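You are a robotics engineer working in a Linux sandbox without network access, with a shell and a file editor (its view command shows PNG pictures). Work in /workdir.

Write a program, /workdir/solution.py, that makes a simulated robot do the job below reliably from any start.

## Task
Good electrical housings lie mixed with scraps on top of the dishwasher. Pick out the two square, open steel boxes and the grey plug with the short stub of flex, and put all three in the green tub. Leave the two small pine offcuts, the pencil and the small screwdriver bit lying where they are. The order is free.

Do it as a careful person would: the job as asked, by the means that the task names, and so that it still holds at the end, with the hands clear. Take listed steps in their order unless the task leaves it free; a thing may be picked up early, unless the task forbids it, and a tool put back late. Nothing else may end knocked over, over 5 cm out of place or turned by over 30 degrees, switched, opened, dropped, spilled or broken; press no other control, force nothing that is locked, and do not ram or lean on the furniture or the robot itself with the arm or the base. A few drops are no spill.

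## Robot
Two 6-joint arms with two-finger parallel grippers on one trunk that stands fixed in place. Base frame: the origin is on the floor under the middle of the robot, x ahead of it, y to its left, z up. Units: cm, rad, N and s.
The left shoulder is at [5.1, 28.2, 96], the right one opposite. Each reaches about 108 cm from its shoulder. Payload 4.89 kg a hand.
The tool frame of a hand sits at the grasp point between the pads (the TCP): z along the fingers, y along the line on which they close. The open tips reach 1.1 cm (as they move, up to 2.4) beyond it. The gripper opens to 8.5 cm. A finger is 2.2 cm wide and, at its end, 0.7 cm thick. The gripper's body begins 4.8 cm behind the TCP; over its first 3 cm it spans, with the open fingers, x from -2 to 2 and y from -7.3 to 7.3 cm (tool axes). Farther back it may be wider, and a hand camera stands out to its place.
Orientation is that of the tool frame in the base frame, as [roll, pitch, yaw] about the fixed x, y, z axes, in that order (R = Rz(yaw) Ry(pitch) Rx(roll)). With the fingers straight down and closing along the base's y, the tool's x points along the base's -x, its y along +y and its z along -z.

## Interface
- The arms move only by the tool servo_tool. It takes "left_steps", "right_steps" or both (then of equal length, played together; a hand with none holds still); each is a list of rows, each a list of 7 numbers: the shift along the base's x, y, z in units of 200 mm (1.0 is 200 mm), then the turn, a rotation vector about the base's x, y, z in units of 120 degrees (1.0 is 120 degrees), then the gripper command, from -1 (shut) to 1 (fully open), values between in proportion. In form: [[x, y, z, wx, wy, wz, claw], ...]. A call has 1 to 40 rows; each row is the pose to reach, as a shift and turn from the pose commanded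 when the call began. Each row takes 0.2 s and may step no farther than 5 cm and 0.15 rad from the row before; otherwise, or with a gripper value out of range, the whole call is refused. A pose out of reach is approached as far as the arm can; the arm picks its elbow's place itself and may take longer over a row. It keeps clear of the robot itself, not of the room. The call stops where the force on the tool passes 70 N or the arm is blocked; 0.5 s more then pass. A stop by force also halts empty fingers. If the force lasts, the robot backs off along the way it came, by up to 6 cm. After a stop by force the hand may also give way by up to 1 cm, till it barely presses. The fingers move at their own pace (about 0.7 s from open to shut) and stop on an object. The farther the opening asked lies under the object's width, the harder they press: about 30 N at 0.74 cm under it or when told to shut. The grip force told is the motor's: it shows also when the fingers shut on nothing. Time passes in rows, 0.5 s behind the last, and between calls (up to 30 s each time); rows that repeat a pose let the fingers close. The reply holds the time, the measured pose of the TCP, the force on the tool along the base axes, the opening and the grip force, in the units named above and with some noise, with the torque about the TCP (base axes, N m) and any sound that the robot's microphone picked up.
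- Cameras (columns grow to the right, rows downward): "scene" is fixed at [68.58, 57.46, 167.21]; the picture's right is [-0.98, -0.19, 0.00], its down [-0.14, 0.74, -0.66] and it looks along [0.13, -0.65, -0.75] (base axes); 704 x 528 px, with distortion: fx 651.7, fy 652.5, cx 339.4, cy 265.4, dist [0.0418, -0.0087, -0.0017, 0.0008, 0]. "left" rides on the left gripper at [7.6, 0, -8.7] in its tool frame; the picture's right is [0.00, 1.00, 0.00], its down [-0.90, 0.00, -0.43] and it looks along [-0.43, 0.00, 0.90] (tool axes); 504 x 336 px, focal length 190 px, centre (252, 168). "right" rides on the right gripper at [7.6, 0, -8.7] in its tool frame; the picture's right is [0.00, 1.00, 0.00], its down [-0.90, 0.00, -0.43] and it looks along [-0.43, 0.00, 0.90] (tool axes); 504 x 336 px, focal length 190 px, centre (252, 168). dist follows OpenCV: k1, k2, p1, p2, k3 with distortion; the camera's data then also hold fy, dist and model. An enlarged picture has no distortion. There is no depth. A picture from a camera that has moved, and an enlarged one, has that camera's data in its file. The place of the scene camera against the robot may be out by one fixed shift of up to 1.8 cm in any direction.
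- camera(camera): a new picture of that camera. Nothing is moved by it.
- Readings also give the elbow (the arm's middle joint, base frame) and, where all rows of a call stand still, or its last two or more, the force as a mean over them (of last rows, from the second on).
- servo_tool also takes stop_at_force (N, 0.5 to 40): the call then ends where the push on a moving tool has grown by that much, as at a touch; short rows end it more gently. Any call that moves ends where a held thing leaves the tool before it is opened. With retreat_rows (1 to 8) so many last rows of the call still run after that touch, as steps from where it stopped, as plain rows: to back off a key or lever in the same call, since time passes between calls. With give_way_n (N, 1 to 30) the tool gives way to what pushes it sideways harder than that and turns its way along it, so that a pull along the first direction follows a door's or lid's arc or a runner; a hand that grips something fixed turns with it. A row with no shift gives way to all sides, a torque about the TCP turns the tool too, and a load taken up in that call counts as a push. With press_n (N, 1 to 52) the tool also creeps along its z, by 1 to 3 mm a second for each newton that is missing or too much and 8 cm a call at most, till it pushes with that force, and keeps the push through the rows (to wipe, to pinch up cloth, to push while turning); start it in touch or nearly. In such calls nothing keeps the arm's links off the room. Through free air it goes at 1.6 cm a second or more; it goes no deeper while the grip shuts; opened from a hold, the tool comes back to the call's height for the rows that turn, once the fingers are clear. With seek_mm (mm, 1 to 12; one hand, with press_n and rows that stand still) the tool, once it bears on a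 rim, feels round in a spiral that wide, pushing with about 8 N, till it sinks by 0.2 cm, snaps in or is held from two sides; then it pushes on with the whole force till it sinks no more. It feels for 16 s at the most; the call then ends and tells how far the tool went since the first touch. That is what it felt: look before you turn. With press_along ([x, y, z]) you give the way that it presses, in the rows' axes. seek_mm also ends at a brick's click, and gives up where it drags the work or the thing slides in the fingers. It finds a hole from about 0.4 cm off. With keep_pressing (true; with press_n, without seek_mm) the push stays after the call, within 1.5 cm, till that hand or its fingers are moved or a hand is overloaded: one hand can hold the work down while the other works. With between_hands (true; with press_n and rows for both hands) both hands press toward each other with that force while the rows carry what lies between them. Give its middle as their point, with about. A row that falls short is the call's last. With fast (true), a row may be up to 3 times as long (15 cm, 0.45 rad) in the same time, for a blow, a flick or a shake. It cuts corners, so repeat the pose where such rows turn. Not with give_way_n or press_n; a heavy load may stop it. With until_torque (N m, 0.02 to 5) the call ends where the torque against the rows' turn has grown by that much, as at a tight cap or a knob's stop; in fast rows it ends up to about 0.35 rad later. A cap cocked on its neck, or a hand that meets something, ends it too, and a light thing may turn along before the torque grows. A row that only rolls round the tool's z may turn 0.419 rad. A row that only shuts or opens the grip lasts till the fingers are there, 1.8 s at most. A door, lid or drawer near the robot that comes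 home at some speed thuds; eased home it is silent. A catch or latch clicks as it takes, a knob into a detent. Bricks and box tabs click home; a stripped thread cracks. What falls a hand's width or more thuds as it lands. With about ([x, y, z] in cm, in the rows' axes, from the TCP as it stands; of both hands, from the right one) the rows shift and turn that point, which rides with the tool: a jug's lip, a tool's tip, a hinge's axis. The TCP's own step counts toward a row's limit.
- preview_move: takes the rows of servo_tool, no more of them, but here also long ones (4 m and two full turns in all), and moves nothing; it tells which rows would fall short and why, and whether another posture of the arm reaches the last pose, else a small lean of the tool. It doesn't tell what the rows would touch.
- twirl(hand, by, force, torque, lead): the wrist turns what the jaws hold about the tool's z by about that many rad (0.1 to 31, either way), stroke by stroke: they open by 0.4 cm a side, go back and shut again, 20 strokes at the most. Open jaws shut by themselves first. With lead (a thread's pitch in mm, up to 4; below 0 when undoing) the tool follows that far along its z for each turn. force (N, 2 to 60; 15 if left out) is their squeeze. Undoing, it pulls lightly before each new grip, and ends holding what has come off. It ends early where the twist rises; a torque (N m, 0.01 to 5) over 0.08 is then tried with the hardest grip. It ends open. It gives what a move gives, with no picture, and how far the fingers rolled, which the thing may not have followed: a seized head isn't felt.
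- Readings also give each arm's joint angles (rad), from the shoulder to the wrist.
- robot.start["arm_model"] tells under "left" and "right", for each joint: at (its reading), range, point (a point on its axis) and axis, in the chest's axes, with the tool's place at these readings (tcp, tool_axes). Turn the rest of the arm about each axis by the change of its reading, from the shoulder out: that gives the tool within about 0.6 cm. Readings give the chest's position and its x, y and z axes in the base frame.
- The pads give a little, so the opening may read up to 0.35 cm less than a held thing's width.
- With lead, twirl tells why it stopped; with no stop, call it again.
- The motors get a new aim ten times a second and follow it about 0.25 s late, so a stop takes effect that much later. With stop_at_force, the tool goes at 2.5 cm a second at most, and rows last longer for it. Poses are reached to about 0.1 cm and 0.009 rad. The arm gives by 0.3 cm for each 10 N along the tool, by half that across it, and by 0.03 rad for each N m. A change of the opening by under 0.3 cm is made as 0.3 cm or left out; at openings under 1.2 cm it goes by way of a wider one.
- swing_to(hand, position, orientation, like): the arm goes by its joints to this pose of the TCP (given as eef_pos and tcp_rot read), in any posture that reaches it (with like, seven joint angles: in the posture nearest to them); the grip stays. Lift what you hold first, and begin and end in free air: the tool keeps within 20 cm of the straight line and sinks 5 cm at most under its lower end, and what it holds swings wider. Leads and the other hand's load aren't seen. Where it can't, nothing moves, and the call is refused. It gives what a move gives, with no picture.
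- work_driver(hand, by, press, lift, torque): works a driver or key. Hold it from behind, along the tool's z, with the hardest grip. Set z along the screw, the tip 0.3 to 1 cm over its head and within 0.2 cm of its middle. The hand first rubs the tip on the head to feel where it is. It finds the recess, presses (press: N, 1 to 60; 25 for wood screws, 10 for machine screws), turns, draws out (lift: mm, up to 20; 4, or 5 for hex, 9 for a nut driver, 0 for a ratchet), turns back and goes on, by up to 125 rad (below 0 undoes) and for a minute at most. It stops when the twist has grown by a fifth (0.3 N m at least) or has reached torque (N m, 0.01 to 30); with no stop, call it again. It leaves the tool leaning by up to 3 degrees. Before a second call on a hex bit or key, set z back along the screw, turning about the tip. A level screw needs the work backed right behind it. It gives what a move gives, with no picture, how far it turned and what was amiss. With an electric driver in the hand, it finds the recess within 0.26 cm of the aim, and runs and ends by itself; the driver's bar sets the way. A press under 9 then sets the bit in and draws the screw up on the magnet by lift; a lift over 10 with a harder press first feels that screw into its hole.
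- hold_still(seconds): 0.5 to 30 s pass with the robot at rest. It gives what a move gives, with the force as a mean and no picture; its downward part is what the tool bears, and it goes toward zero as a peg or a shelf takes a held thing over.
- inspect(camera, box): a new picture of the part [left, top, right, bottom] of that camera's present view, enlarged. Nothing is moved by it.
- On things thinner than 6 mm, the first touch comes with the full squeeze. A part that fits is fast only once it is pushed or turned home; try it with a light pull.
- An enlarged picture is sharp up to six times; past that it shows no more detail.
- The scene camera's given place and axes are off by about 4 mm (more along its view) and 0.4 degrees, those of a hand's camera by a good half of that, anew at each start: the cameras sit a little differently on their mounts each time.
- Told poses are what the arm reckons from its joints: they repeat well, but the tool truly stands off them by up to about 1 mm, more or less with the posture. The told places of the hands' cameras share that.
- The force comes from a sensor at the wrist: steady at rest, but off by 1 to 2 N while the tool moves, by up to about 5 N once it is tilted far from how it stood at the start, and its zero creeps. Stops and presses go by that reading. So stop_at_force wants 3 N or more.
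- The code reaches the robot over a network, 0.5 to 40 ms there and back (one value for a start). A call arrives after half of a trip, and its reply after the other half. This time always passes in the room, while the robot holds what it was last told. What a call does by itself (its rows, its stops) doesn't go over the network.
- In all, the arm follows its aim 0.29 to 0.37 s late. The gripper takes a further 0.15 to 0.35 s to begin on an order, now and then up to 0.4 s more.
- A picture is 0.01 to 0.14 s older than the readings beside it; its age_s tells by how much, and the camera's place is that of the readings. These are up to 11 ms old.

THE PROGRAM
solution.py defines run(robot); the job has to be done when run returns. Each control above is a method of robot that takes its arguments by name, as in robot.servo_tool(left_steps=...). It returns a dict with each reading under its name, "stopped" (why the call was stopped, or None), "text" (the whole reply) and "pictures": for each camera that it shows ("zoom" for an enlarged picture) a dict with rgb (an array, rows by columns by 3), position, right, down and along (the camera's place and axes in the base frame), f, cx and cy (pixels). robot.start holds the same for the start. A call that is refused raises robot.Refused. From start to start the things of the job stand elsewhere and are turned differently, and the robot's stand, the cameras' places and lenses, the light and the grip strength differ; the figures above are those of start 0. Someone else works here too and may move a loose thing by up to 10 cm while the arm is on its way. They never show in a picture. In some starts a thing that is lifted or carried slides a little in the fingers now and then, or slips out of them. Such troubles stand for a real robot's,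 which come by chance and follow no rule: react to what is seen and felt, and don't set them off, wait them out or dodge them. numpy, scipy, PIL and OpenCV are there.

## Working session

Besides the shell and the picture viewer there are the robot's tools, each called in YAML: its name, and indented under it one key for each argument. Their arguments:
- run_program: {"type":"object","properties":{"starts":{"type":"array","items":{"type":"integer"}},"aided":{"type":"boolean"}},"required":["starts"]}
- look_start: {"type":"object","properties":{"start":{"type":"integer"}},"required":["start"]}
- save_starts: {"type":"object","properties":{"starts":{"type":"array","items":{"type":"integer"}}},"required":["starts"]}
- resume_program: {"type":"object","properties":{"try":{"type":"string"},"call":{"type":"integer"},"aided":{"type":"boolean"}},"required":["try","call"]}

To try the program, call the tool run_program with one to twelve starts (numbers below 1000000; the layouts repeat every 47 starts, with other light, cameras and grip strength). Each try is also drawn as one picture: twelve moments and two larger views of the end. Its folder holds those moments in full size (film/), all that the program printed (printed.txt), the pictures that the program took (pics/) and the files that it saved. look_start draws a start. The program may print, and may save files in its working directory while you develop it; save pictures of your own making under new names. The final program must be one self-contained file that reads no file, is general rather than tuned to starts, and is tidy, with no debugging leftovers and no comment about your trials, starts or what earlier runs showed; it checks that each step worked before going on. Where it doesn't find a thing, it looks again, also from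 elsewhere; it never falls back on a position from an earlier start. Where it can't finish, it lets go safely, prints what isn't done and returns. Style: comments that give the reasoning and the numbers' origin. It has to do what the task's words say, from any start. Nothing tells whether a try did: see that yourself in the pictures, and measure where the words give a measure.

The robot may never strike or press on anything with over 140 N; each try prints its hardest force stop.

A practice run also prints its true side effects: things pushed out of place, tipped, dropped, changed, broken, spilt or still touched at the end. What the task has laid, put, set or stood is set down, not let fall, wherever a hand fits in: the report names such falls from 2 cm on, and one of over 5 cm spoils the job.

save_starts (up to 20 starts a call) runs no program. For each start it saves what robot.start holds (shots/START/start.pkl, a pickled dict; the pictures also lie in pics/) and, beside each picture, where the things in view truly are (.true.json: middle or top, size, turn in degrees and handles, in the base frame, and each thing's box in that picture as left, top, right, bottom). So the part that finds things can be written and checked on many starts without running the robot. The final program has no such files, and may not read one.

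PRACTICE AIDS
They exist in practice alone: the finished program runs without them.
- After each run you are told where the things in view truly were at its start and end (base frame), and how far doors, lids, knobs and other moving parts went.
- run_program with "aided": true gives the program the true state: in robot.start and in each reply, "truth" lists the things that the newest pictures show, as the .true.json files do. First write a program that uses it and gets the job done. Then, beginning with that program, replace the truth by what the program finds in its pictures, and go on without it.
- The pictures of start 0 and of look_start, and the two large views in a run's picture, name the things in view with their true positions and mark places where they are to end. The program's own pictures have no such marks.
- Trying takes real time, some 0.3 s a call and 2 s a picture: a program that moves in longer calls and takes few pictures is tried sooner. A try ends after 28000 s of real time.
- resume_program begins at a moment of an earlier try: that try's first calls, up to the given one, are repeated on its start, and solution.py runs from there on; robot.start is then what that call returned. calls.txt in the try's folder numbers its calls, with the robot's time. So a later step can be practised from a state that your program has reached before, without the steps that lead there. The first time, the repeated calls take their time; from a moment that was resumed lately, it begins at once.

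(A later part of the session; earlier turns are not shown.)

```bash
cd /workdir; wc -l src/*.py; cat dev/build.sh; cat src/a_head.py src/b_things.py
```

```text
  128 src/a_head.py
  150 src/b_things.py
  207 src/c_vision.py
  229 src/d_plan.py
  437 src/e_job.py
 1151 total
cd /workdir; cat src/*.py > dev/sol.py
if [ "$1" = final ]; then grep -v '# DEBUG$' dev/sol.py > solution.py; else cp dev/sol.py solution.py; fi
"""Put the two steel back boxes and the plug from the dishwasher top into the green tub.

The hand cameras find the dishwasher bay, the tub and the three things by matching their
known outlines.  All that is seen goes into a height map, against which each grip and each
move of the hand is checked.  The tub is narrower than the hand and stands near the end of
the arm's reach, so the pose in which a thing is set down in it is searched for.  A thing
that the arm nearest to the tub cannot grip well is first laid within its reach.

Units: cm, N and degrees.  Poses are 4 x 4 matrices in the base frame; a thing's own frame
has its origin under its middle, on what it stands on.
"""
import collections
import functools
import itertools
import math
from dataclasses import dataclass

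import cv2
import numpy as np
from scipy import ndimage, optimize
from scipy.spatial.transform import Rotation


class Setback(Exception):
    """A step did not work out; the job goes on from a fresh look."""


# ---------------------------------------------------------------------------- geometry

def pose(x=0.0, y=0.0, z=0.0, **turns):
    """A shift after turns in the order given, e.g. pose(1, 2, 3, ry=10, rz=90)."""
    result = np.eye(4)
    for name, angle in turns.items():
        turn = Rotation.from_euler(name[1], angle, degrees=True).as_matrix()
        result[:3, :3] = turn @ result[:3, :3]
    result[:3, 3] = x, y, z
    return result


def apply(frame, points):
    """Points of a frame (or of a stack of frames) in the frame's parent."""
    return np.asarray(points) @ np.swapaxes(frame[..., :3, :3], -1, -2) + frame[..., None, :3, 3]


def gap(a, b):
    """Distance and angle between two poses."""
    angle = Rotation.from_matrix(a[:3, :3] @ b[:3, :3].T).magnitude()
    return float(np.linalg.norm(a[:3, 3] - b[:3, 3])), math.degrees(angle)


def trace(corners, spacing=0.7):
    """Points along a polyline."""
    corners = np.asarray(corners, float)
    return np.vstack([np.linspace(a, b, int(np.linalg.norm(b - a) / spacing) + 2)
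                      for a, b in zip(corners, corners[1:])])


def prism(profile, axis, low, high):
    """Points on the edges of a prism; the profile lies across the axis (0, 1 or 2)."""
    ends = [np.insert(np.array(profile, float), axis, end, axis=1) for end in (low, high)]
    rings = [trace(np.vstack([end, end[:1]])) for end in ends]
    return np.vstack(rings + [trace(pair) for pair in zip(*ends)])


def ring(radius, z, spacing):
    """Points on a level circle, so many degrees apart."""
    angles = np.radians(np.arange(0, 360, spacing))
    return np.c_[radius * np.cos(angles), radius * np.sin(angles), np.full(len(angles), z)]


def block(x0, x1, y0, y1, z0, z1):
    return prism([(x0, y0), (x1, y0), (x1, y1), (x0, y1)], 2, z0, z1)


# ---------------------------------------------------------------------------- the robot

# The arm's measures, from robot.start["arm_model"].
BASE = {"left": np.array([6.0, 42.0]), "right": np.array([6.0, -42.0])}
INWARD = {"left": -1, "right": 1}   # the sign of y toward the other arm
SHOULDER_Z = 96.0
ARM_LENGTH = 81.7                   # upper arm and forearm
WRIST_ASIDE = 13.4                  # from the forearm's plane inward to the wrist
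WRIST_AHEAD = 10.0                  # from the wrist's first joint to its second
WRIST_RADIUS = 7.0                  # of the joints' housings, with a margin
TOOL_LENGTH = 24.2                  # from there to the TCP
REACH_RESERVE = 0.7                 # keeps the elbow bent by 15 degrees, where it moves well
MAX_TWIST = 160.0                   # the last joint ends at 175 degrees either way
FULL_OPENING = 8.5
FINGERS_DOWN = pose(ry=180)
CAMERA = np.array([7.6, 0.0, -8.7])  # in the tool frame, as are its right, down and along
CAMERA_AXES = pose(rz=90, ry=-25.5)
FOCAL_LENGTH, PICTURE_HALF = 190.0, np.array([252, 168])


def fingertip(opening):
    """How far the tips stand beyond the TCP: they swing on 5.7 cm links."""
    return math.sqrt(5.7 ** 2 - (opening / 2 - 0.52) ** 2) - 3.2


def finger_parts(opening):
    """The palm and the linkage in the tool frame, measured in side views of the hand."""
    face, tip = opening / 2, fingertip(opening)
    root = tip - 3.8
    elbow_y = np.interp(opening, [0, 5, 8.5], [6.2, 6.85, 6.85])
    elbow_z = np.interp(opening, [0, 5, 8.5], [-6.2, -7.5, -8.6])
    finger = [
        prism([(face, tip), (face + 0.7, tip), (face + 1.25, tip - 0.6), (face + 1.25, root),
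               (face, root)], 0, -1.1, 1.1),
        prism([(face + 0.2, root), (face + 2.95, root - 0.55), (face + 3.2, root - 1.1),
               (elbow_y, elbow_z + 0.3), (elbow_y - 0.3, elbow_z - 0.6), (3.7, -10.1)],
              0, -1.35, 1.35),
        prism([(face + 1.35, root - 1.4), (face + 0.15, root - 1.4), (0.6, -7.6), (2.0, -8.2)],
              0, -1.95, 1.95)]
    palm = prism([(-2, -4.8), (2, -4.8), (4.2, -8), (3.7, -10.1), (-3.7, -10.1), (-4.2, -8)],
                 0, -1.5, 1.5)
    return finger + [part * [1, -1, 1] for part in finger] + [palm]


@functools.lru_cache(maxsize=None)
def hand_points(opening):
    """The whole hand: fingers, camera on its stalk, the block opposite, and the round body."""
    camera = prism([(8.6, -8.25), (9.6, -10.3), (7.35, -11.4), (6.45, -9.35)], 1, -1.3, 1.3)
    stalk = prism([(6.9, -10.2), (3.7, -11.3), (3.7, -12.3), (7.3, -11.1)], 1, -0.6, 0.6)
    body = [ring(3.75, z, 18) for z in np.arange(-10.1, -20, -1.2)]
    parts = finger_parts(opening) + [camera, stalk, block(-5.45, -3.3, -1.7, 1.7, -11.9, -8.25),
                                     *body]
    return np.unique(np.round(np.vstack(parts), 2), axis=0)


# ---------------------------------------------------------------------------- the things
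# Sizes were measured in the hand cameras' pictures.

TOP = 81.2                          # height of the dishwasher's top
TUB_HALF = np.array([8.5, 6.0])
TUB_WALL = 0.4                      # also the thickness of its floor
TUB_HEIGHT = 14.5
BOX_HALF, BOX_WALL, BOX_HEIGHT = 3.6, 0.3, 3.5
LUG_WIDTH = 1.1                     # of a screw lug, with the wall that it stands on
PLUG_HALF, PLUG_HEIGHT, PIN_LENGTH = 2.5, 2.4, 1.9
FLEX = np.array([(-1.0, -2.6), (-1.65, -5.3), (-1.3, -6.2), (0.2, -8.1), (1.2, -8.6),
                 (2.2, -8.3), (3.9, -6.6)])
SCRAP_HEIGHT = 1.5                  # the offcuts are the tallest scraps

# What stands round the top, as x0, x1, y0, y1, height, from the middle of the front rail's
# inner edge: front and left rails, a bracket, both cabinets, the back panel, a pillar.
FURNITURE = [(-9, 0.2, -30, 30, 2.0), (0, 47, 27.8, 30.3, 2.2), (30, 35.5, 24.7, 28, 4.0),
             (-11, 48, -90, -29.8, 5.9), (-11, 48, 30.2, 90, 5.9), (46.3, 50, -90, 47, 6.5),
             (20, 52, 46, 90, 150)]
BAY_MIDDLE = np.array([23.0, -1.0])
BAY_HALF = np.array([23.0, 28.8])


@dataclass(eq=False)
class Mark:
    """A level line on a thing, and the cue that shows it in a picture."""
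    cue: str
    height: float
    corners: list


@dataclass(eq=False)
class Grip:
    """Where the tool stands in a thing's frame, and how wide the held part is."""
    tool: np.ndarray
    width: float
    opening: float      # on the way in
    cost: float

    @property
    def release(self):
        """An opening that frees the thing and keeps the hand slim."""
        return min(self.width + 1.6, FULL_OPENING)


@dataclass(eq=False)
class Kind:
    """A thing in one of the ways that it can lie."""
    name: str
    marks: list
    symmetry: int       # it looks the same again after a turn by this angle
    parts: list         # convex solids; the first is the body
    grips: list

    @property
    def least_cost(self):
        return min(grip.cost for grip in self.grips)


@dataclass(eq=False)
class Thing:
    kind: Kind
    pose: np.ndarray
    score: float

    @property
    def solids(self):
        return [apply(self.pose, part) for part in self.kind.parts]


def rectangle(half_x, half_y, height, trim):
    """The four edges of a level face, without its rounded corners."""
    x, y = half_x - trim, half_y - trim
    return ([Mark("edge", height, [(side, -y), (side, y)]) for side in (-half_x, half_x)]
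            + [Mark("edge", height, [(-x, side), (x, side)]) for side in (-half_y, half_y)])


def grips_at(spots, height, heading, width, opening, cost, steepest=50):
    """Grips with the fingertips at these spots, closing across the heading.

    The hand may be pitched about the closing line, which leaves the pads flat on the thing;
    that lengthens the arm's reach and takes the camera away from what stands near.
    """
    grips = []
    pitches = range(-steepest, steepest + 1, 10)
    for (x, y), pitch, flip in itertools.product(spots, pitches, (0, 180)):
        tips = pose(x, y, height + 0.8 * abs(math.sin(math.radians(pitch))), rz=heading + flip)
        tool = tips @ pose(ry=pitch) @ FINGERS_DOWN @ pose(z=-fingertip(width))
        grips.append(Grip(tool, width, opening, cost + abs(pitch) / 20))
    return grips


def furniture(bay):
    return [apply(bay, block(x0, x1, y0, y1, height, height))
            for x0, x1, y0, y1, height in FURNITURE]


def tub_solids(tub):
    """The floor and the four walls."""
    (x, y), wall = TUB_HALF, TUB_WALL
    walls = [block(x - wall, x, -y, y, 0, TUB_HEIGHT), block(-x, x, y - wall, y, 0, TUB_HEIGHT)]
    parts = [block(-x, x, -y, y, 0, wall)] + walls + [part * [-1, -1, 1] for part in walls]
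    return [apply(tub, part) for part in parts]


def box_kinds():
    half, wall = BOX_HALF, BOX_HALF - BOX_WALL / 2
    solid = [block(-half, half, -half, half, 0, BOX_HEIGHT)]
    rim = rectangle(wall, wall, BOX_HEIGHT, 0.5)
    lugs = [Mark("brass", BOX_HEIGHT - 0.2, [(side, -0.3), (side, 0.3)]) for side in (-2.9, 2.9)]
    # Pinching a wall without a lug keeps the hand slim and lets the box hang far below it.
    pinches = grips_at([(0, -wall), (0, wall)], BOX_HEIGHT - 1.9, 0, BOX_WALL, 2.8, 0.0, 40)
    pinches += grips_at([(LUG_WIDTH / 2 - half, 0), (half - LUG_WIDTH / 2, 0)], BOX_HEIGHT - 1.9, 90,
                        LUG_WIDTH, 3.4, 1.0, 40)
    spans = [grip for heading, spots in ((0, [(-1.8, 0), (0, 0), (1.8, 0)]),
                                         (90, [(0, -1.8), (0, 0), (0, 1.8)]))
             for grip in grips_at(spots, BOX_HEIGHT - 2.1, heading, 2 * half, FULL_OPENING, 3.0)]
    edgewise = (grips_at([(0, 0)], 2 * half - 2.0, 0, BOX_HEIGHT, 6.5, 1.0)
                + grips_at([(0, 0)], 2 * half - 2.0, 90, 2 * half, FULL_OPENING, 3.0))
    return [Kind("box", rim + lugs, 180, solid, pinches + spans),
            # A box that has slipped from the hand may lie on its face or on a side.
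            Kind("box", rim, 90, solid, spans),
            Kind("box", rectangle(half, BOX_HEIGHT / 2, 2 * half, 0.4), 180,
                 [block(-half, half, -BOX_HEIGHT / 2, BOX_HEIGHT / 2, 0, 2 * half)], edgewise)]


def plug_kind(side):
    """The plug with its pins along x; lying on its other face (side -1) it is mirrored."""
    half, flex = PLUG_HALF, FLEX * [1, side]
    marks = rectangle(half, half, PLUG_HEIGHT - 0.7, 0.9) + [
        Mark("pale", PLUG_HEIGHT, [(-1.4, -1.4), (1.4, -1.4), (1.4, 1.4), (-1.4, 1.4)]),
        Mark("brass", 1.3, [(half + 0.9, -1.1), (half + 0.9, 1.1)])]
    marks += [Mark("dark", 0.4, flex[first:first + 3]) for first in (0, 2, 4)]
    parts = [block(-half, half, -half, half, 0, PLUG_HEIGHT),
             block(half, half + PIN_LENGTH, -1.4, 1.4, 0.4, 2.0)]
    for a, b in zip(flex, flex[1:]):
        across = 0.35 * np.array([a[1] - b[1], b[0] - a[0]]) / np.linalg.norm(b - a)
        parts.append(prism([a - across, b - across, b + across, a + across], 2, 0, 0.8))
    # The body is taken beside the flex; against a wall, from its back to its pins.
    grips = (grips_at([(0.8, 0)], 0.6, 0, 2 * half, 7.2, 0.0)
             + grips_at([(PIN_LENGTH / 2, 0)], 0.5, 90, 2 * half + PIN_LENGTH, FULL_OPENING, 3.0))
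    return Kind("plug", marks, 360, parts, grips)


KINDS = {"box": box_kinds(), "plug": [plug_kind(1), plug_kind(-1)]}
BAY_MARKS = ([Mark("edge", 5.6, [(2, y), (20, y)]) for y in (-31.65, -29.9, 30.3, 32.1)]
             + [Mark("edge", 1.5, [(x, -20), (x, 20)]) for x in (-8.2, -7.2, -0.8, 0.1)]
             + [Mark("edge", 2.0, [(2, 28), (20, 28)])])
```

```bash
cd /workdir; cat src/c_vision.py
```

```text
# ---------------------------------------------------------------------------- seeing

class View:
    """One picture of a hand camera, and which of its pixels the robot does not cover."""

    def __init__(self, picture, covering):
        self.picture = picture
        rgb = picture["rgb"].astype(np.float32)
        self.log = np.log(rgb + 15)     # contrasts then do not depend on the exposure
        red, green, blue = np.moveaxis(cv2.GaussianBlur(rgb, (0, 0), 1.0), 2, 0)
        self.green = (green - np.maximum(red, blue) > 0.3 * green + 3).astype(np.float32)
        self.open = np.ones_like(self.green)
        self.hide(covering)

    def hide(self, solids):
        """Leave out the pixels of these solids, and a rim round them."""
        for solid in solids:
            self.open *= cv2.dilate(self.shadow(solid), np.ones((11, 11))) == 0

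    def project(self, points):
        """Pixel coordinates; what lies behind the camera goes far out of the picture."""
        picture = self.picture
        rays = points - picture["position"]
        scale = picture["f"] / np.maximum(rays @ picture["along"], 0.5)
        return np.stack([picture["cx"] - 0.5 + scale * (rays @ picture["right"]),
                         picture["cy"] - 0.5 + scale * (rays @ picture["down"])], -1)

    def shadow(self, points):
        """The pixels that a convex solid covers."""
        mask = np.zeros(self.green.shape, np.uint8)
        hull = cv2.convexHull(np.round(16 * self.project(points)).astype(np.int32))
        cv2.fillConvexPoly(mask, hull, 255, cv2.LINE_AA, shift=4)
        return mask.astype(np.float32) / 255

    def flatten(self, image, frame, half, scale):
        """An image of this view as it lies on a frame's xy plane: rows along x, columns along y."""
        x, y = np.meshgrid(*[np.arange(-n, n + 1) / scale for n in half], indexing="ij")
        pixels = self.project(apply(frame, np.dstack([x, y, 0 * x]))).astype(np.float32)
        return cv2.remap(image, pixels, None, cv2.INTER_LINEAR)


def blur(image, sigma):
    return cv2.GaussianBlur(image, (0, 0), sigma)


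def cue_maps(views, frame, half, scale):
    """How strongly each cue shows on a plane, from 0 to 1, over the views that see the spot.

    What truly lies on the plane falls on the same spot in all views; all else is thinned out.
    """
    sums, seen = {}, 0.0
    for view in views:
        usable = view.flatten(view.open * (1 - view.green), frame, half, scale) > 0.99
        weight = cv2.erode(usable.astype(np.float32), np.ones((3, 3)), iterations=scale // 3)
        colour = blur(view.flatten(view.log, frame, half, scale), 0.08 * scale)
        grey = colour.mean(axis=2)
        # Edges as the doubled angle of the gradient, so that both flanks of a rim add up.
        dx, dy = (slope * scale for slope in np.gradient(grey))
        xx, yy, xy = (blur(product, 0.12 * scale) for product in (dx * dx, dy * dy, dx * dy))
        energy = xx + yy + 0.35 ** 2    # the top's mottling stays under a slope of 0.35 a cm
        around = blur(grey * weight, 1.5 * scale) / (blur(weight, 1.5 * scale) + 1e-4)
        wider = blur(grey * weight, 4.0 * scale) / (blur(weight, 4.0 * scale) + 1e-4)
        yellow = (colour[..., 0] + colour[..., 1]) / 2 - colour[..., 2]
        cues = {"edge": ((xx - yy) + 2j * xy) / energy,
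                "dark": np.clip((around - grey) / 0.4, 0, 1),
                "pale": np.clip(0.3 + (grey - wider) / 0.4, 0, 1) * (yellow < 0.25),
                "brass": np.clip((yellow - 0.15) / 0.35, 0, 1)}
        for name, cue in cues.items():
            sums[name] = sums.get(name, 0) + weight * cue
        seen = seen + weight
    cues = {name: total / np.maximum(seen, 1) for name, total in sums.items()}
    return {**cues, "unseen": np.maximum(1 - seen, 0)}


def match(views, marks, frame, span, yaws, scale, unseen=0.0):
    """Slide and turn marks over a frame's xy plane, within +-span.

    Gives the best score at each place, and a function from a place's index to its pose.  The
    score is a geometric mean, so every mark has to show, not only a few strong ones.  Parts
    that no view sees score as given by "unseen".
    """
    span = np.round(np.multiply(span, scale)).astype(int)
    border = int(scale * max(np.linalg.norm(mark.corners, axis=1).max() for mark in marks)) + 2
    maps = {height: cue_maps(views, frame @ pose(z=height), span + border, scale)
            for height in {mark.height for mark in marks}}
    lines = [trace(mark.corners, max(0.5, math.dist(*mark.corners[:2]) / 12)) for mark in marks]
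    scores = np.ones((len(yaws), *(2 * span + 1)), np.float32)
    for score, yaw in zip(scores, yaws):
        turn = pose(rz=yaw)[:2, :2]
        for mark, line in zip(marks, lines):
            cue = maps[mark.height][mark.cue]
            if mark.cue == "edge":
                along = complex(*turn @ (line[-1] - line[0]))
                cue = -(cue * np.complex64((abs(along) / along) ** 2)).real
            cue = cue + unseen * maps[mark.height]["unseen"]
            spots = np.round(scale * line @ turn.T).astype(int) + border
            total = sum(cue[i:i + score.shape[0], j:j + score.shape[1]] for i, j in spots)
            score *= np.maximum(total / len(line), 0.04) ** (1 / len(marks))

    def pose_at(index):
        return frame @ pose(*(np.array(index) - span) / scale,
                            rz=yaws[scores[:, index[0], index[1]].argmax()])
    return scores.max(axis=0), pose_at


def peak(scores):
    return np.unravel_index(scores.argmax(), scores.shape)


def refine(views, kind, frame, unseen=0.0):
    """The thing near this pose, to a millimetre and a degree."""
    scores, pose_at = match(views, kind.marks, frame, (0.8, 0.8), range(-6, 7), 10, unseen)
    return Thing(kind, pose_at(peak(scores)), float(scores.max()))


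def find_again(view, kind, frame):
    """The thing within 2 cm and 20 degrees of this pose; the fingers may cover some of it."""
    scores, pose_at = match([view], kind.marks, frame, (2, 2), range(-15, 16, 5), 5, 0.4)
    return refine([view], kind, pose_at(peak(scores)), 0.4)


def find_bay(views):
    """The frame of the dishwasher's top, which the robot faces from about 70 cm, or None."""
    scores, pose_at = match(views, BAY_MARKS, pose(70, 0, TOP), (14, 16), np.arange(-6, 7, 1.0), 4)
    return pose_at(peak(scores)) if scores.max() > 0.2 else None


def find_things(views, kind, frame, span, count):
    """The best few places for a kind of thing."""
    scores, pose_at = match(views, kind.marks, frame, span, np.arange(0, kind.symmetry, 5), 5)
    found = []
    for _ in range(count):
        i, j = peak(scores)
        found.append(refine(views, kind, pose_at((i, j))))
        scores[max(i - 15, 0):i + 16, max(j - 15, 0):j + 16] = 0
    return found


def patches(mask, scale, height):
    """The blots of a flattened mask as solids of this height, without specks under 1 cm across."""
    outlines, _ = cv2.findContours(mask.astype(np.uint8), cv2.RETR_EXTERNAL,
                                   cv2.CHAIN_APPROX_SIMPLE)
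    middle = (np.array(mask.shape) - 1) / 2
    return [np.insert((outline[:, 0, ::-1] - middle) / scale, 2, height, axis=1)
            for outline in outlines if cv2.minEnclosingCircle(outline)[1] > 0.5 * scale]


def find_scraps(views, bay):
    """Whatever shows outlines or the colour of pine on the top, as solids."""
    frame = bay @ pose(*BAY_MIDDLE)
    cues = cue_maps(views, frame @ pose(z=SCRAP_HEIGHT / 2), (5 * (BAY_HALF - 2)).astype(int), 5)
    mask = (np.abs(cues["edge"]) > 0.4) | (cues["brass"] > 0.5)
    return [apply(frame, solid) for solid in patches(mask, 5, SCRAP_HEIGHT)]


@functools.lru_cache(maxsize=None)
def tub_corners():
    """The tub's hull: the foot, then the mouth, with the corners rounded by 1 cm."""
    ways = np.array([(math.cos(a), math.sin(a)) for a in np.radians(np.arange(15, 360, 30))])
    return np.array([(*(np.sign(way) * (TUB_HALF - 1 - inset) + way), z)
                     for z, inset in ((0, 0.4), (TUB_HEIGHT, 0)) for way in ways])


def tub_misfit(views, tub):
    """How badly the tub at this pose explains the green in the views: 0 is perfect."""
    hull = apply(tub, tub_corners())
    core = apply(tub, tub_corners() * [0.85, 0.8, 0.6])     # may be too dark, or hold things
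    wrong, green = 0.0, 2000.0
    for view in views:
        expected = view.shadow(hull)
        missed = np.maximum(expected - view.green, 0) * (1 - 0.7 * view.shadow(core))
        wrong += ((missed + np.maximum(view.green - expected, 0)) * view.open).sum()
        green += (view.green * view.open).sum()
    return wrong / green


def find_tub(views, around):
    """The pose at which the tub's hull best covers the green pixels, or None."""
    def misfit(place):
        return tub_misfit(views, pose(place[0], place[1], TOP, rz=5 * place[2]))

    if sum((view.green * view.open).sum() for view in views) < 2000:
        return None
    # Every view that sees the middle of the tub sees green there.
    middle = around @ pose(z=TUB_HEIGHT / 2)
    votes = sum(view.flatten((2 * view.green - 1) * view.open, middle, (35, 35), 1)
                for view in views)
    x, y, _ = apply(middle, [[*np.subtract(peak(blur(votes, 4)), 35), 0]])[0]
    fits = [optimize.minimize(misfit, start, method="Nelder-Mead", options={
                "initial_simplex": np.vstack([start, start + 3 * np.eye(3)]),
                "xatol": 0.05, "fatol": 1e-3})
            for start in np.array([(x, y, yaw / 5) for yaw in (0, 45, 90, 135)])]
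    best = min(fits, key=lambda fit: fit.fun)
    return pose(best.x[0], best.x[1], TOP, rz=5 * best.x[2]) if best.fun < 0.35 else None


def tub_contents(view, tub):
    """The red in the tub's inside, which has next to none of its own, and what lies there."""
    half = (5 * (TUB_HALF - TUB_WALL)).astype(int)
    frame = tub @ pose(z=TUB_WALL + BOX_HEIGHT)
    colours = blur(view.flatten(view.picture["rgb"].astype(np.float32), frame, half, 5), 1.5)
    seen = view.flatten(view.open, frame, half, 5) > 0.99
    grey = seen & (colours[..., 0] > 0.65 * (colours[..., 1] + 8))
    # A box's rim mirrors the green, so the box is wider than its grey patch.
    solids = patches(ndimage.binary_dilation(grey, iterations=2), 5, TUB_WALL + BOX_HEIGHT)
    return np.log(15 + seen * colours[..., 0]), solids
```

```bash
cd /workdir; cat src/d_plan.py
```

```text
# ---------------------------------------------------------------------------- planning
# A "place" is a pose of the tool as six numbers: x, y, z, its lean from the vertical (a
# rotation vector about x and y) and its yaw.  The yaw follows the last joint, so a straight
# line between two places never winds that joint past its end.

MAP_CORNER, MAP_CELL, MAP_SIZE = np.array([0.0, -100.0]), 0.2, (800, 1000)
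CEILING = 135.0     # no way over the top needs to be higher than this
HOVER = 10.5        # from this far back the camera sees a thing whole beside the fingers
HEADROOM = 2.5      # under a travelling hand; allows for a load that has slid down a little
STRAIGHT_IN = 5.0   # the last part of the way into the tub, in which the hand does not turn


class Room:
    """A map of how high everything stands, each convex solid widened by a margin."""

    def __init__(self, solids, margin, floor=TOP):
        self.margin = margin
        self.height = np.full(MAP_SIZE, floor, np.float32)
        for solid in sorted(solids, key=lambda solid: solid[:, 2].max()):
            cells = np.rint((solid[:, :2] - MAP_CORNER) / MAP_CELL)
            outline = cv2.convexHull(cells[:, ::-1].astype(np.int32, order="C"))
            top = max(float(solid[:, 2].max()), floor)
            cv2.fillConvexPoly(self.height, outline, top)
            cv2.polylines(self.height, [outline], True, top, round(2 * margin / MAP_CELL))

    def lift(self, frames, points):
        """How far each frame must rise for its points to be clear; below 0 if they are."""
        points = np.c_[points, np.ones(len(points))].T.astype(np.float32)
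        x, y, z = (frames[..., axis, :].astype(np.float32) @ points for axis in range(3))
        row, column = (np.rint((along - corner) / MAP_CELL).astype(np.int32)
                       for along, corner in zip((x, y), MAP_CORNER.tolist()))
        return (self.height.take(row * MAP_SIZE[1] + column, mode="clip") - z).max(axis=-1)

    def wrist_lift(self, joints):
        """The same for the wrist: a disc under each joint, as wide and as low as its housing."""
        frames = np.tile(np.eye(4), (*joints.shape[:-1], 1, 1))
        frames[..., :3, 3] = joints
        disc = ring(WRIST_RADIUS - self.margin, -WRIST_RADIUS, 12)
        return self.lift(frames, disc).max(axis=-1)


def compose(places):
    """Tool poses from places."""
    places = np.atleast_2d(places)
    turns = (Rotation.from_rotvec(np.radians(places[:, 3:] * [1, 1, 0]))
             * Rotation.from_rotvec(np.radians(places[:, 3:] * [0, 0, 1])))
    tools = np.tile(FINGERS_DOWN, (len(places), 1, 1))
    tools[:, :3, :3] = turns.as_matrix() @ FINGERS_DOWN[:3, :3]
    tools[:, :3, 3] = places[:, :3]
    return tools


def decompose(arm, tool):
    """The place of a tool pose."""
    axis = np.cross([0, 0, -1], tool[:3, 2])
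    sine = np.linalg.norm(axis)
    lean = axis * math.atan2(sine, -tool[2, 2]) / max(sine, 1e-9)
    upright = Rotation.from_rotvec(-lean).as_matrix() @ tool[:3, :3]
    yaw = math.degrees(math.atan2(-upright[1, 0], -upright[0, 0]))
    twist = posture(arm, tool)[1]
    return np.array([*tool[:3, 3], *np.degrees(lean[:2]), twist + (yaw - twist + 180) % 360 - 180])


def posture(arm, tools):
    """For tool poses: the reach to spare, the last joint's angle, and the wrist's three joints."""
    across, along = tools[..., :3, 0], tools[..., :3, 2]
    last = tools[..., :3, 3] - TOOL_LENGTH * along
    x, y = np.moveaxis(last[..., :2] - BASE[arm], -1, 0)
    azimuth = np.arctan2(y, x) - INWARD[arm] * np.arcsin(WRIST_ASIDE / np.hypot(x, y))
    aside = np.stack([-np.sin(azimuth), np.cos(azimuth), 0 * azimuth], -1)
    ahead = np.cross(along, aside)
    ahead /= np.linalg.norm(ahead, axis=-1, keepdims=True)
    middle = last - WRIST_AHEAD * ahead
    first = middle - INWARD[arm] * WRIST_ASIDE * aside
    spare = ARM_LENGTH - REACH_RESERVE - np.linalg.norm(first - [*BASE[arm], SHOULDER_Z], axis=-1)
    twist = np.arctan2((np.cross(ahead, across) * along).sum(-1), -(ahead * across).sum(-1))
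    return spare, np.degrees(twist), np.stack([first, middle, last], -2)


def fits(arm, tools, points, room):
    """Which tool poses the arm reaches with its wrist and these points of the hand clear."""
    spare, twist, joints = posture(arm, tools)
    return ((spare >= 0) & (np.abs(twist) <= MAX_TWIST) & (room.wrist_lift(joints) <= 0)
            & (room.lift(tools, points) <= 0))


def outward_lean(arm, spots):
    """The lean by one degree that points the fingers away from the arm's base."""
    outward = spots[..., :2] - BASE[arm]
    return outward[..., ::-1] * [1, -1] / np.linalg.norm(outward, axis=-1, keepdims=True)


def within_reach(arm, places):
    """The places, with the hand leaning back toward the robot wherever the arm is too short."""
    places = np.array(places, float)
    for _ in range(120):
        short = posture(arm, compose(places))[0] < -0.1
        if not short.any():
            break
        places[short, 3:5] += 0.5 * outward_lean(arm, places[short])
    return places


def paced(places, step, turn):
    """Places along a polyline, at most this many cm and degrees apart."""
    places = np.asarray(places, float)
    changes = np.diff(places, axis=0)
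    times = np.maximum(np.linalg.norm(changes[:, :3], axis=1) / step,
                       np.linalg.norm(changes[:, 3:], axis=1) / turn)
    times = np.r_[0, np.cumsum(times + 1e-6)]
    ticks = np.linspace(0, times[-1], math.ceil(times[-1]) + 1)
    return np.stack([np.interp(ticks, times, column) for column in places.T], axis=1)


def route(arm, start, goal, points, room):
    """Places from one to another: up, across no higher than what lies between asks, and down."""
    for detour in (0, 8, 16):       # what cannot be passed over is passed on the robot's side
        places = paced([start, (start + goal) / 2 - [detour, 0, 0, 0, 0, 0], goal], 1.2, 5.0)
        for _ in range(2):          # a higher hand has to lean more, and may then need more height
            tools = compose(within_reach(arm, places))
            needed = places[:, 2] + np.maximum(room.lift(tools, points) + HEADROOM,
                                               room.wrist_lift(posture(arm, tools)[2]))
            hump = np.minimum(np.maximum.accumulate(needed),
                              np.maximum.accumulate(needed[::-1])[::-1])
            places[:, 2] = np.clip(places[:, 2], hump, CEILING)
        if places[:, 2].max() < CEILING:
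            return np.vstack([places, goal])
    raise Setback("there is no clear way for the hand")


def grip_fits(arm, frame, grip, room):
    """Whether the hand can come straight in to a grip on a thing at this pose, and shut."""
    approach = frame @ grip.tool @ APPROACH
    return (fits(arm, approach[0], hand_points(grip.width), room)
            and fits(arm, approach, hand_points(grip.opening), room).all())


APPROACH = np.array([pose(z=-back) for back in np.linspace(0, HOVER, 8)])


def lowest_release(arm, kind, grip, tub, room, keep_free):
    """The tool pose that holds a thing lowest in the tub.

    The hand only fits with its fingers closing along the tub, and mostly has to lean to reach
    it.  For each spot, lean and yaw of the hand the map tells how deep it gets.  The cost is the
    thing's height, with small additions for holding it level, away from the long walls, and so
    that a length of the floor stays free for the next.
    """
    load = apply(np.linalg.inv(grip.tool), np.vstack(kind.parts))
    body = load[:len(kind.parts[0])].mean(axis=0)
    hand = np.vstack([hand_points(grip.width), hand_points(grip.release)])
    inside = TUB_HALF - TUB_WALL - room.margin

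    def settle(trials):
        trials = np.atleast_2d(trials.T)
        tools = compose(np.c_[np.zeros((len(trials), 3)), trials[:, 2:]])
        spots = apply(tub, trials[:, :3] * [1, 1, 0])
        tools[:, :2, 3] = (spots - apply(tools, [body])[:, 0])[:, :2]
        tools[:, 2, 3] = np.maximum(room.lift(tools, hand) + 0.3, room.lift(tools, load))
        return tools

    def judge(trials):
        """By how much each trial breaks the limits of the arm and the tub, and its cost."""
        tools = settle(trials)
        spare, twist, joints = posture(arm, pose(z=STRAIGHT_IN) @ tools)
        x, y, _ = np.moveaxis(apply(np.linalg.inv(tub) @ tools, load), -1, 0)
        length, width = np.abs(x).max(axis=1), np.abs(y).max(axis=1)
        breach = sum(np.maximum(excess, 0) for excess in (
            -spare, (np.abs(twist) - MAX_TWIST) / 5, room.wrist_lift(joints) + STRAIGHT_IN,
            length - inside[0], width - inside[1]))
        tilt = np.degrees(np.arccos(np.clip(tools[:, 2, :3] @ grip.tool[2, :3], -1, 1)))
        free = inside[0] + np.maximum(x.min(axis=1), -x.max(axis=1))
        return breach, (apply(tools, [body])[:, 0, 2] + 20 * breach
                        + 0.02 * tilt + 0.1 * np.maximum(tilt - 40, 0)
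                        + 0.5 * np.maximum(width - inside[1] + 1, 0)
                        + 0.4 * np.maximum(keep_free - free, 0))

    searches = [optimize.differential_evolution(
                    lambda trials: judge(trials)[1],
                    [(-5, 5), (-3, 3), (-50, 50), (-60, 20), yaws], popsize=14, maxiter=100,
                    tol=0, atol=0.03, vectorized=True, updating="deferred", polish=False, seed=0)
                for yaws in ((-180, -60), (-60, 60), (60, 180))]
    best = min(searches, key=lambda search: search.fun)
    if judge(best.x)[0][0] > 0.2:
        raise Setback(f"the {kind.name} cannot be held over the tub")
    return settle(best.x)[0]


def viewpoint(arm, target, height, points, room):
    """A tool pose whose camera looks down on a point from this height, as steeply as it can."""
    lean = outward_lean(arm, target)
    trials = np.array(list(itertools.product(range(0, 31, 2), (0, 3, 6), range(0, 51, 5),
                                             range(-180, 180, 20))), float)
    back, extra, angle, yaw = trials.T
    cameras = target + np.c_[np.outer(back, lean[::-1] * [1, -1]), height + extra]
    tools = compose(np.c_[cameras, np.outer(angle, lean), yaw])
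    tools[:, :3, 3] -= tools[:, :3, :3] @ CAMERA
    # The picture is wide, but free of the fingers only for 25 degrees either side of a ray
    # that leans toward them by 9.
    x, y, z = np.einsum("nij,ni->jn", tools[:, :3, :3], target - cameras)
    upward, sideways = np.degrees(np.arctan2(x, z)) + 9, np.degrees(np.arctan2(y, z))
    costs = (back + extra + np.maximum(np.abs(upward) - 6, 0) + np.abs(yaw) / 90
             + 0.5 * np.maximum(np.abs(sideways) - 20, 0) + 1000 * (posture(arm, tools)[0] < 0))
    for index in np.argsort(costs)[:1000]:
        if fits(arm, tools[index], points + [0, 0, HEADROOM], room):
            return tools[index]
    raise Setback("there is no place to look from")


def free_spot(arm, tool, kind, grip, taker, bay, solids):
    """A pose on the top at which one arm can lay a thing down and another grip it well."""
    frames = np.array([bay @ pose(x, y) for x in range(4, 44, 2) for y in range(-26, 26, 2)])
    frames = (frames[:, None] @ [pose(rz=yaw) for yaw in range(0, 360, 20)]).reshape(-1, 4, 4)
    spare, twist, _ = posture(arm, frames @ grip.tool)
    # Up to 84 cm from its base an arm reaches with upright fingers, also a hand's height up.
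    costs = (np.linalg.norm(frames[:, :2, 3] - BASE[taker], axis=1).clip(84)
             + 0.3 * np.linalg.norm(frames[:, :2, 3] - tool[:2, 3], axis=1)
             + 0.02 * np.abs(twist - posture(arm, tool)[1]))
    easy = [other for other in kind.grips if other.cost == kind.least_cost]
    underside = np.vstack(kind.parts + [[(0, 0, 0)]]) * [1, 1, 0] + [0, 0, 0.1]
    hand_room = Room(solids, 1.2)
    for margin in (3.0, 1.5, 0.5):
        free = (Room(solids, margin).lift(frames, underside) <= 0) & (spare >= 0)
        for frame in frames[free][np.argsort(costs[free])]:
            if (grip_fits(arm, frame, grip, hand_room)
                    and any(grip_fits(taker, frame, other, hand_room) for other in easy)):
                return frame
    raise Setback(f"there is no free spot for the {kind.name}")
```

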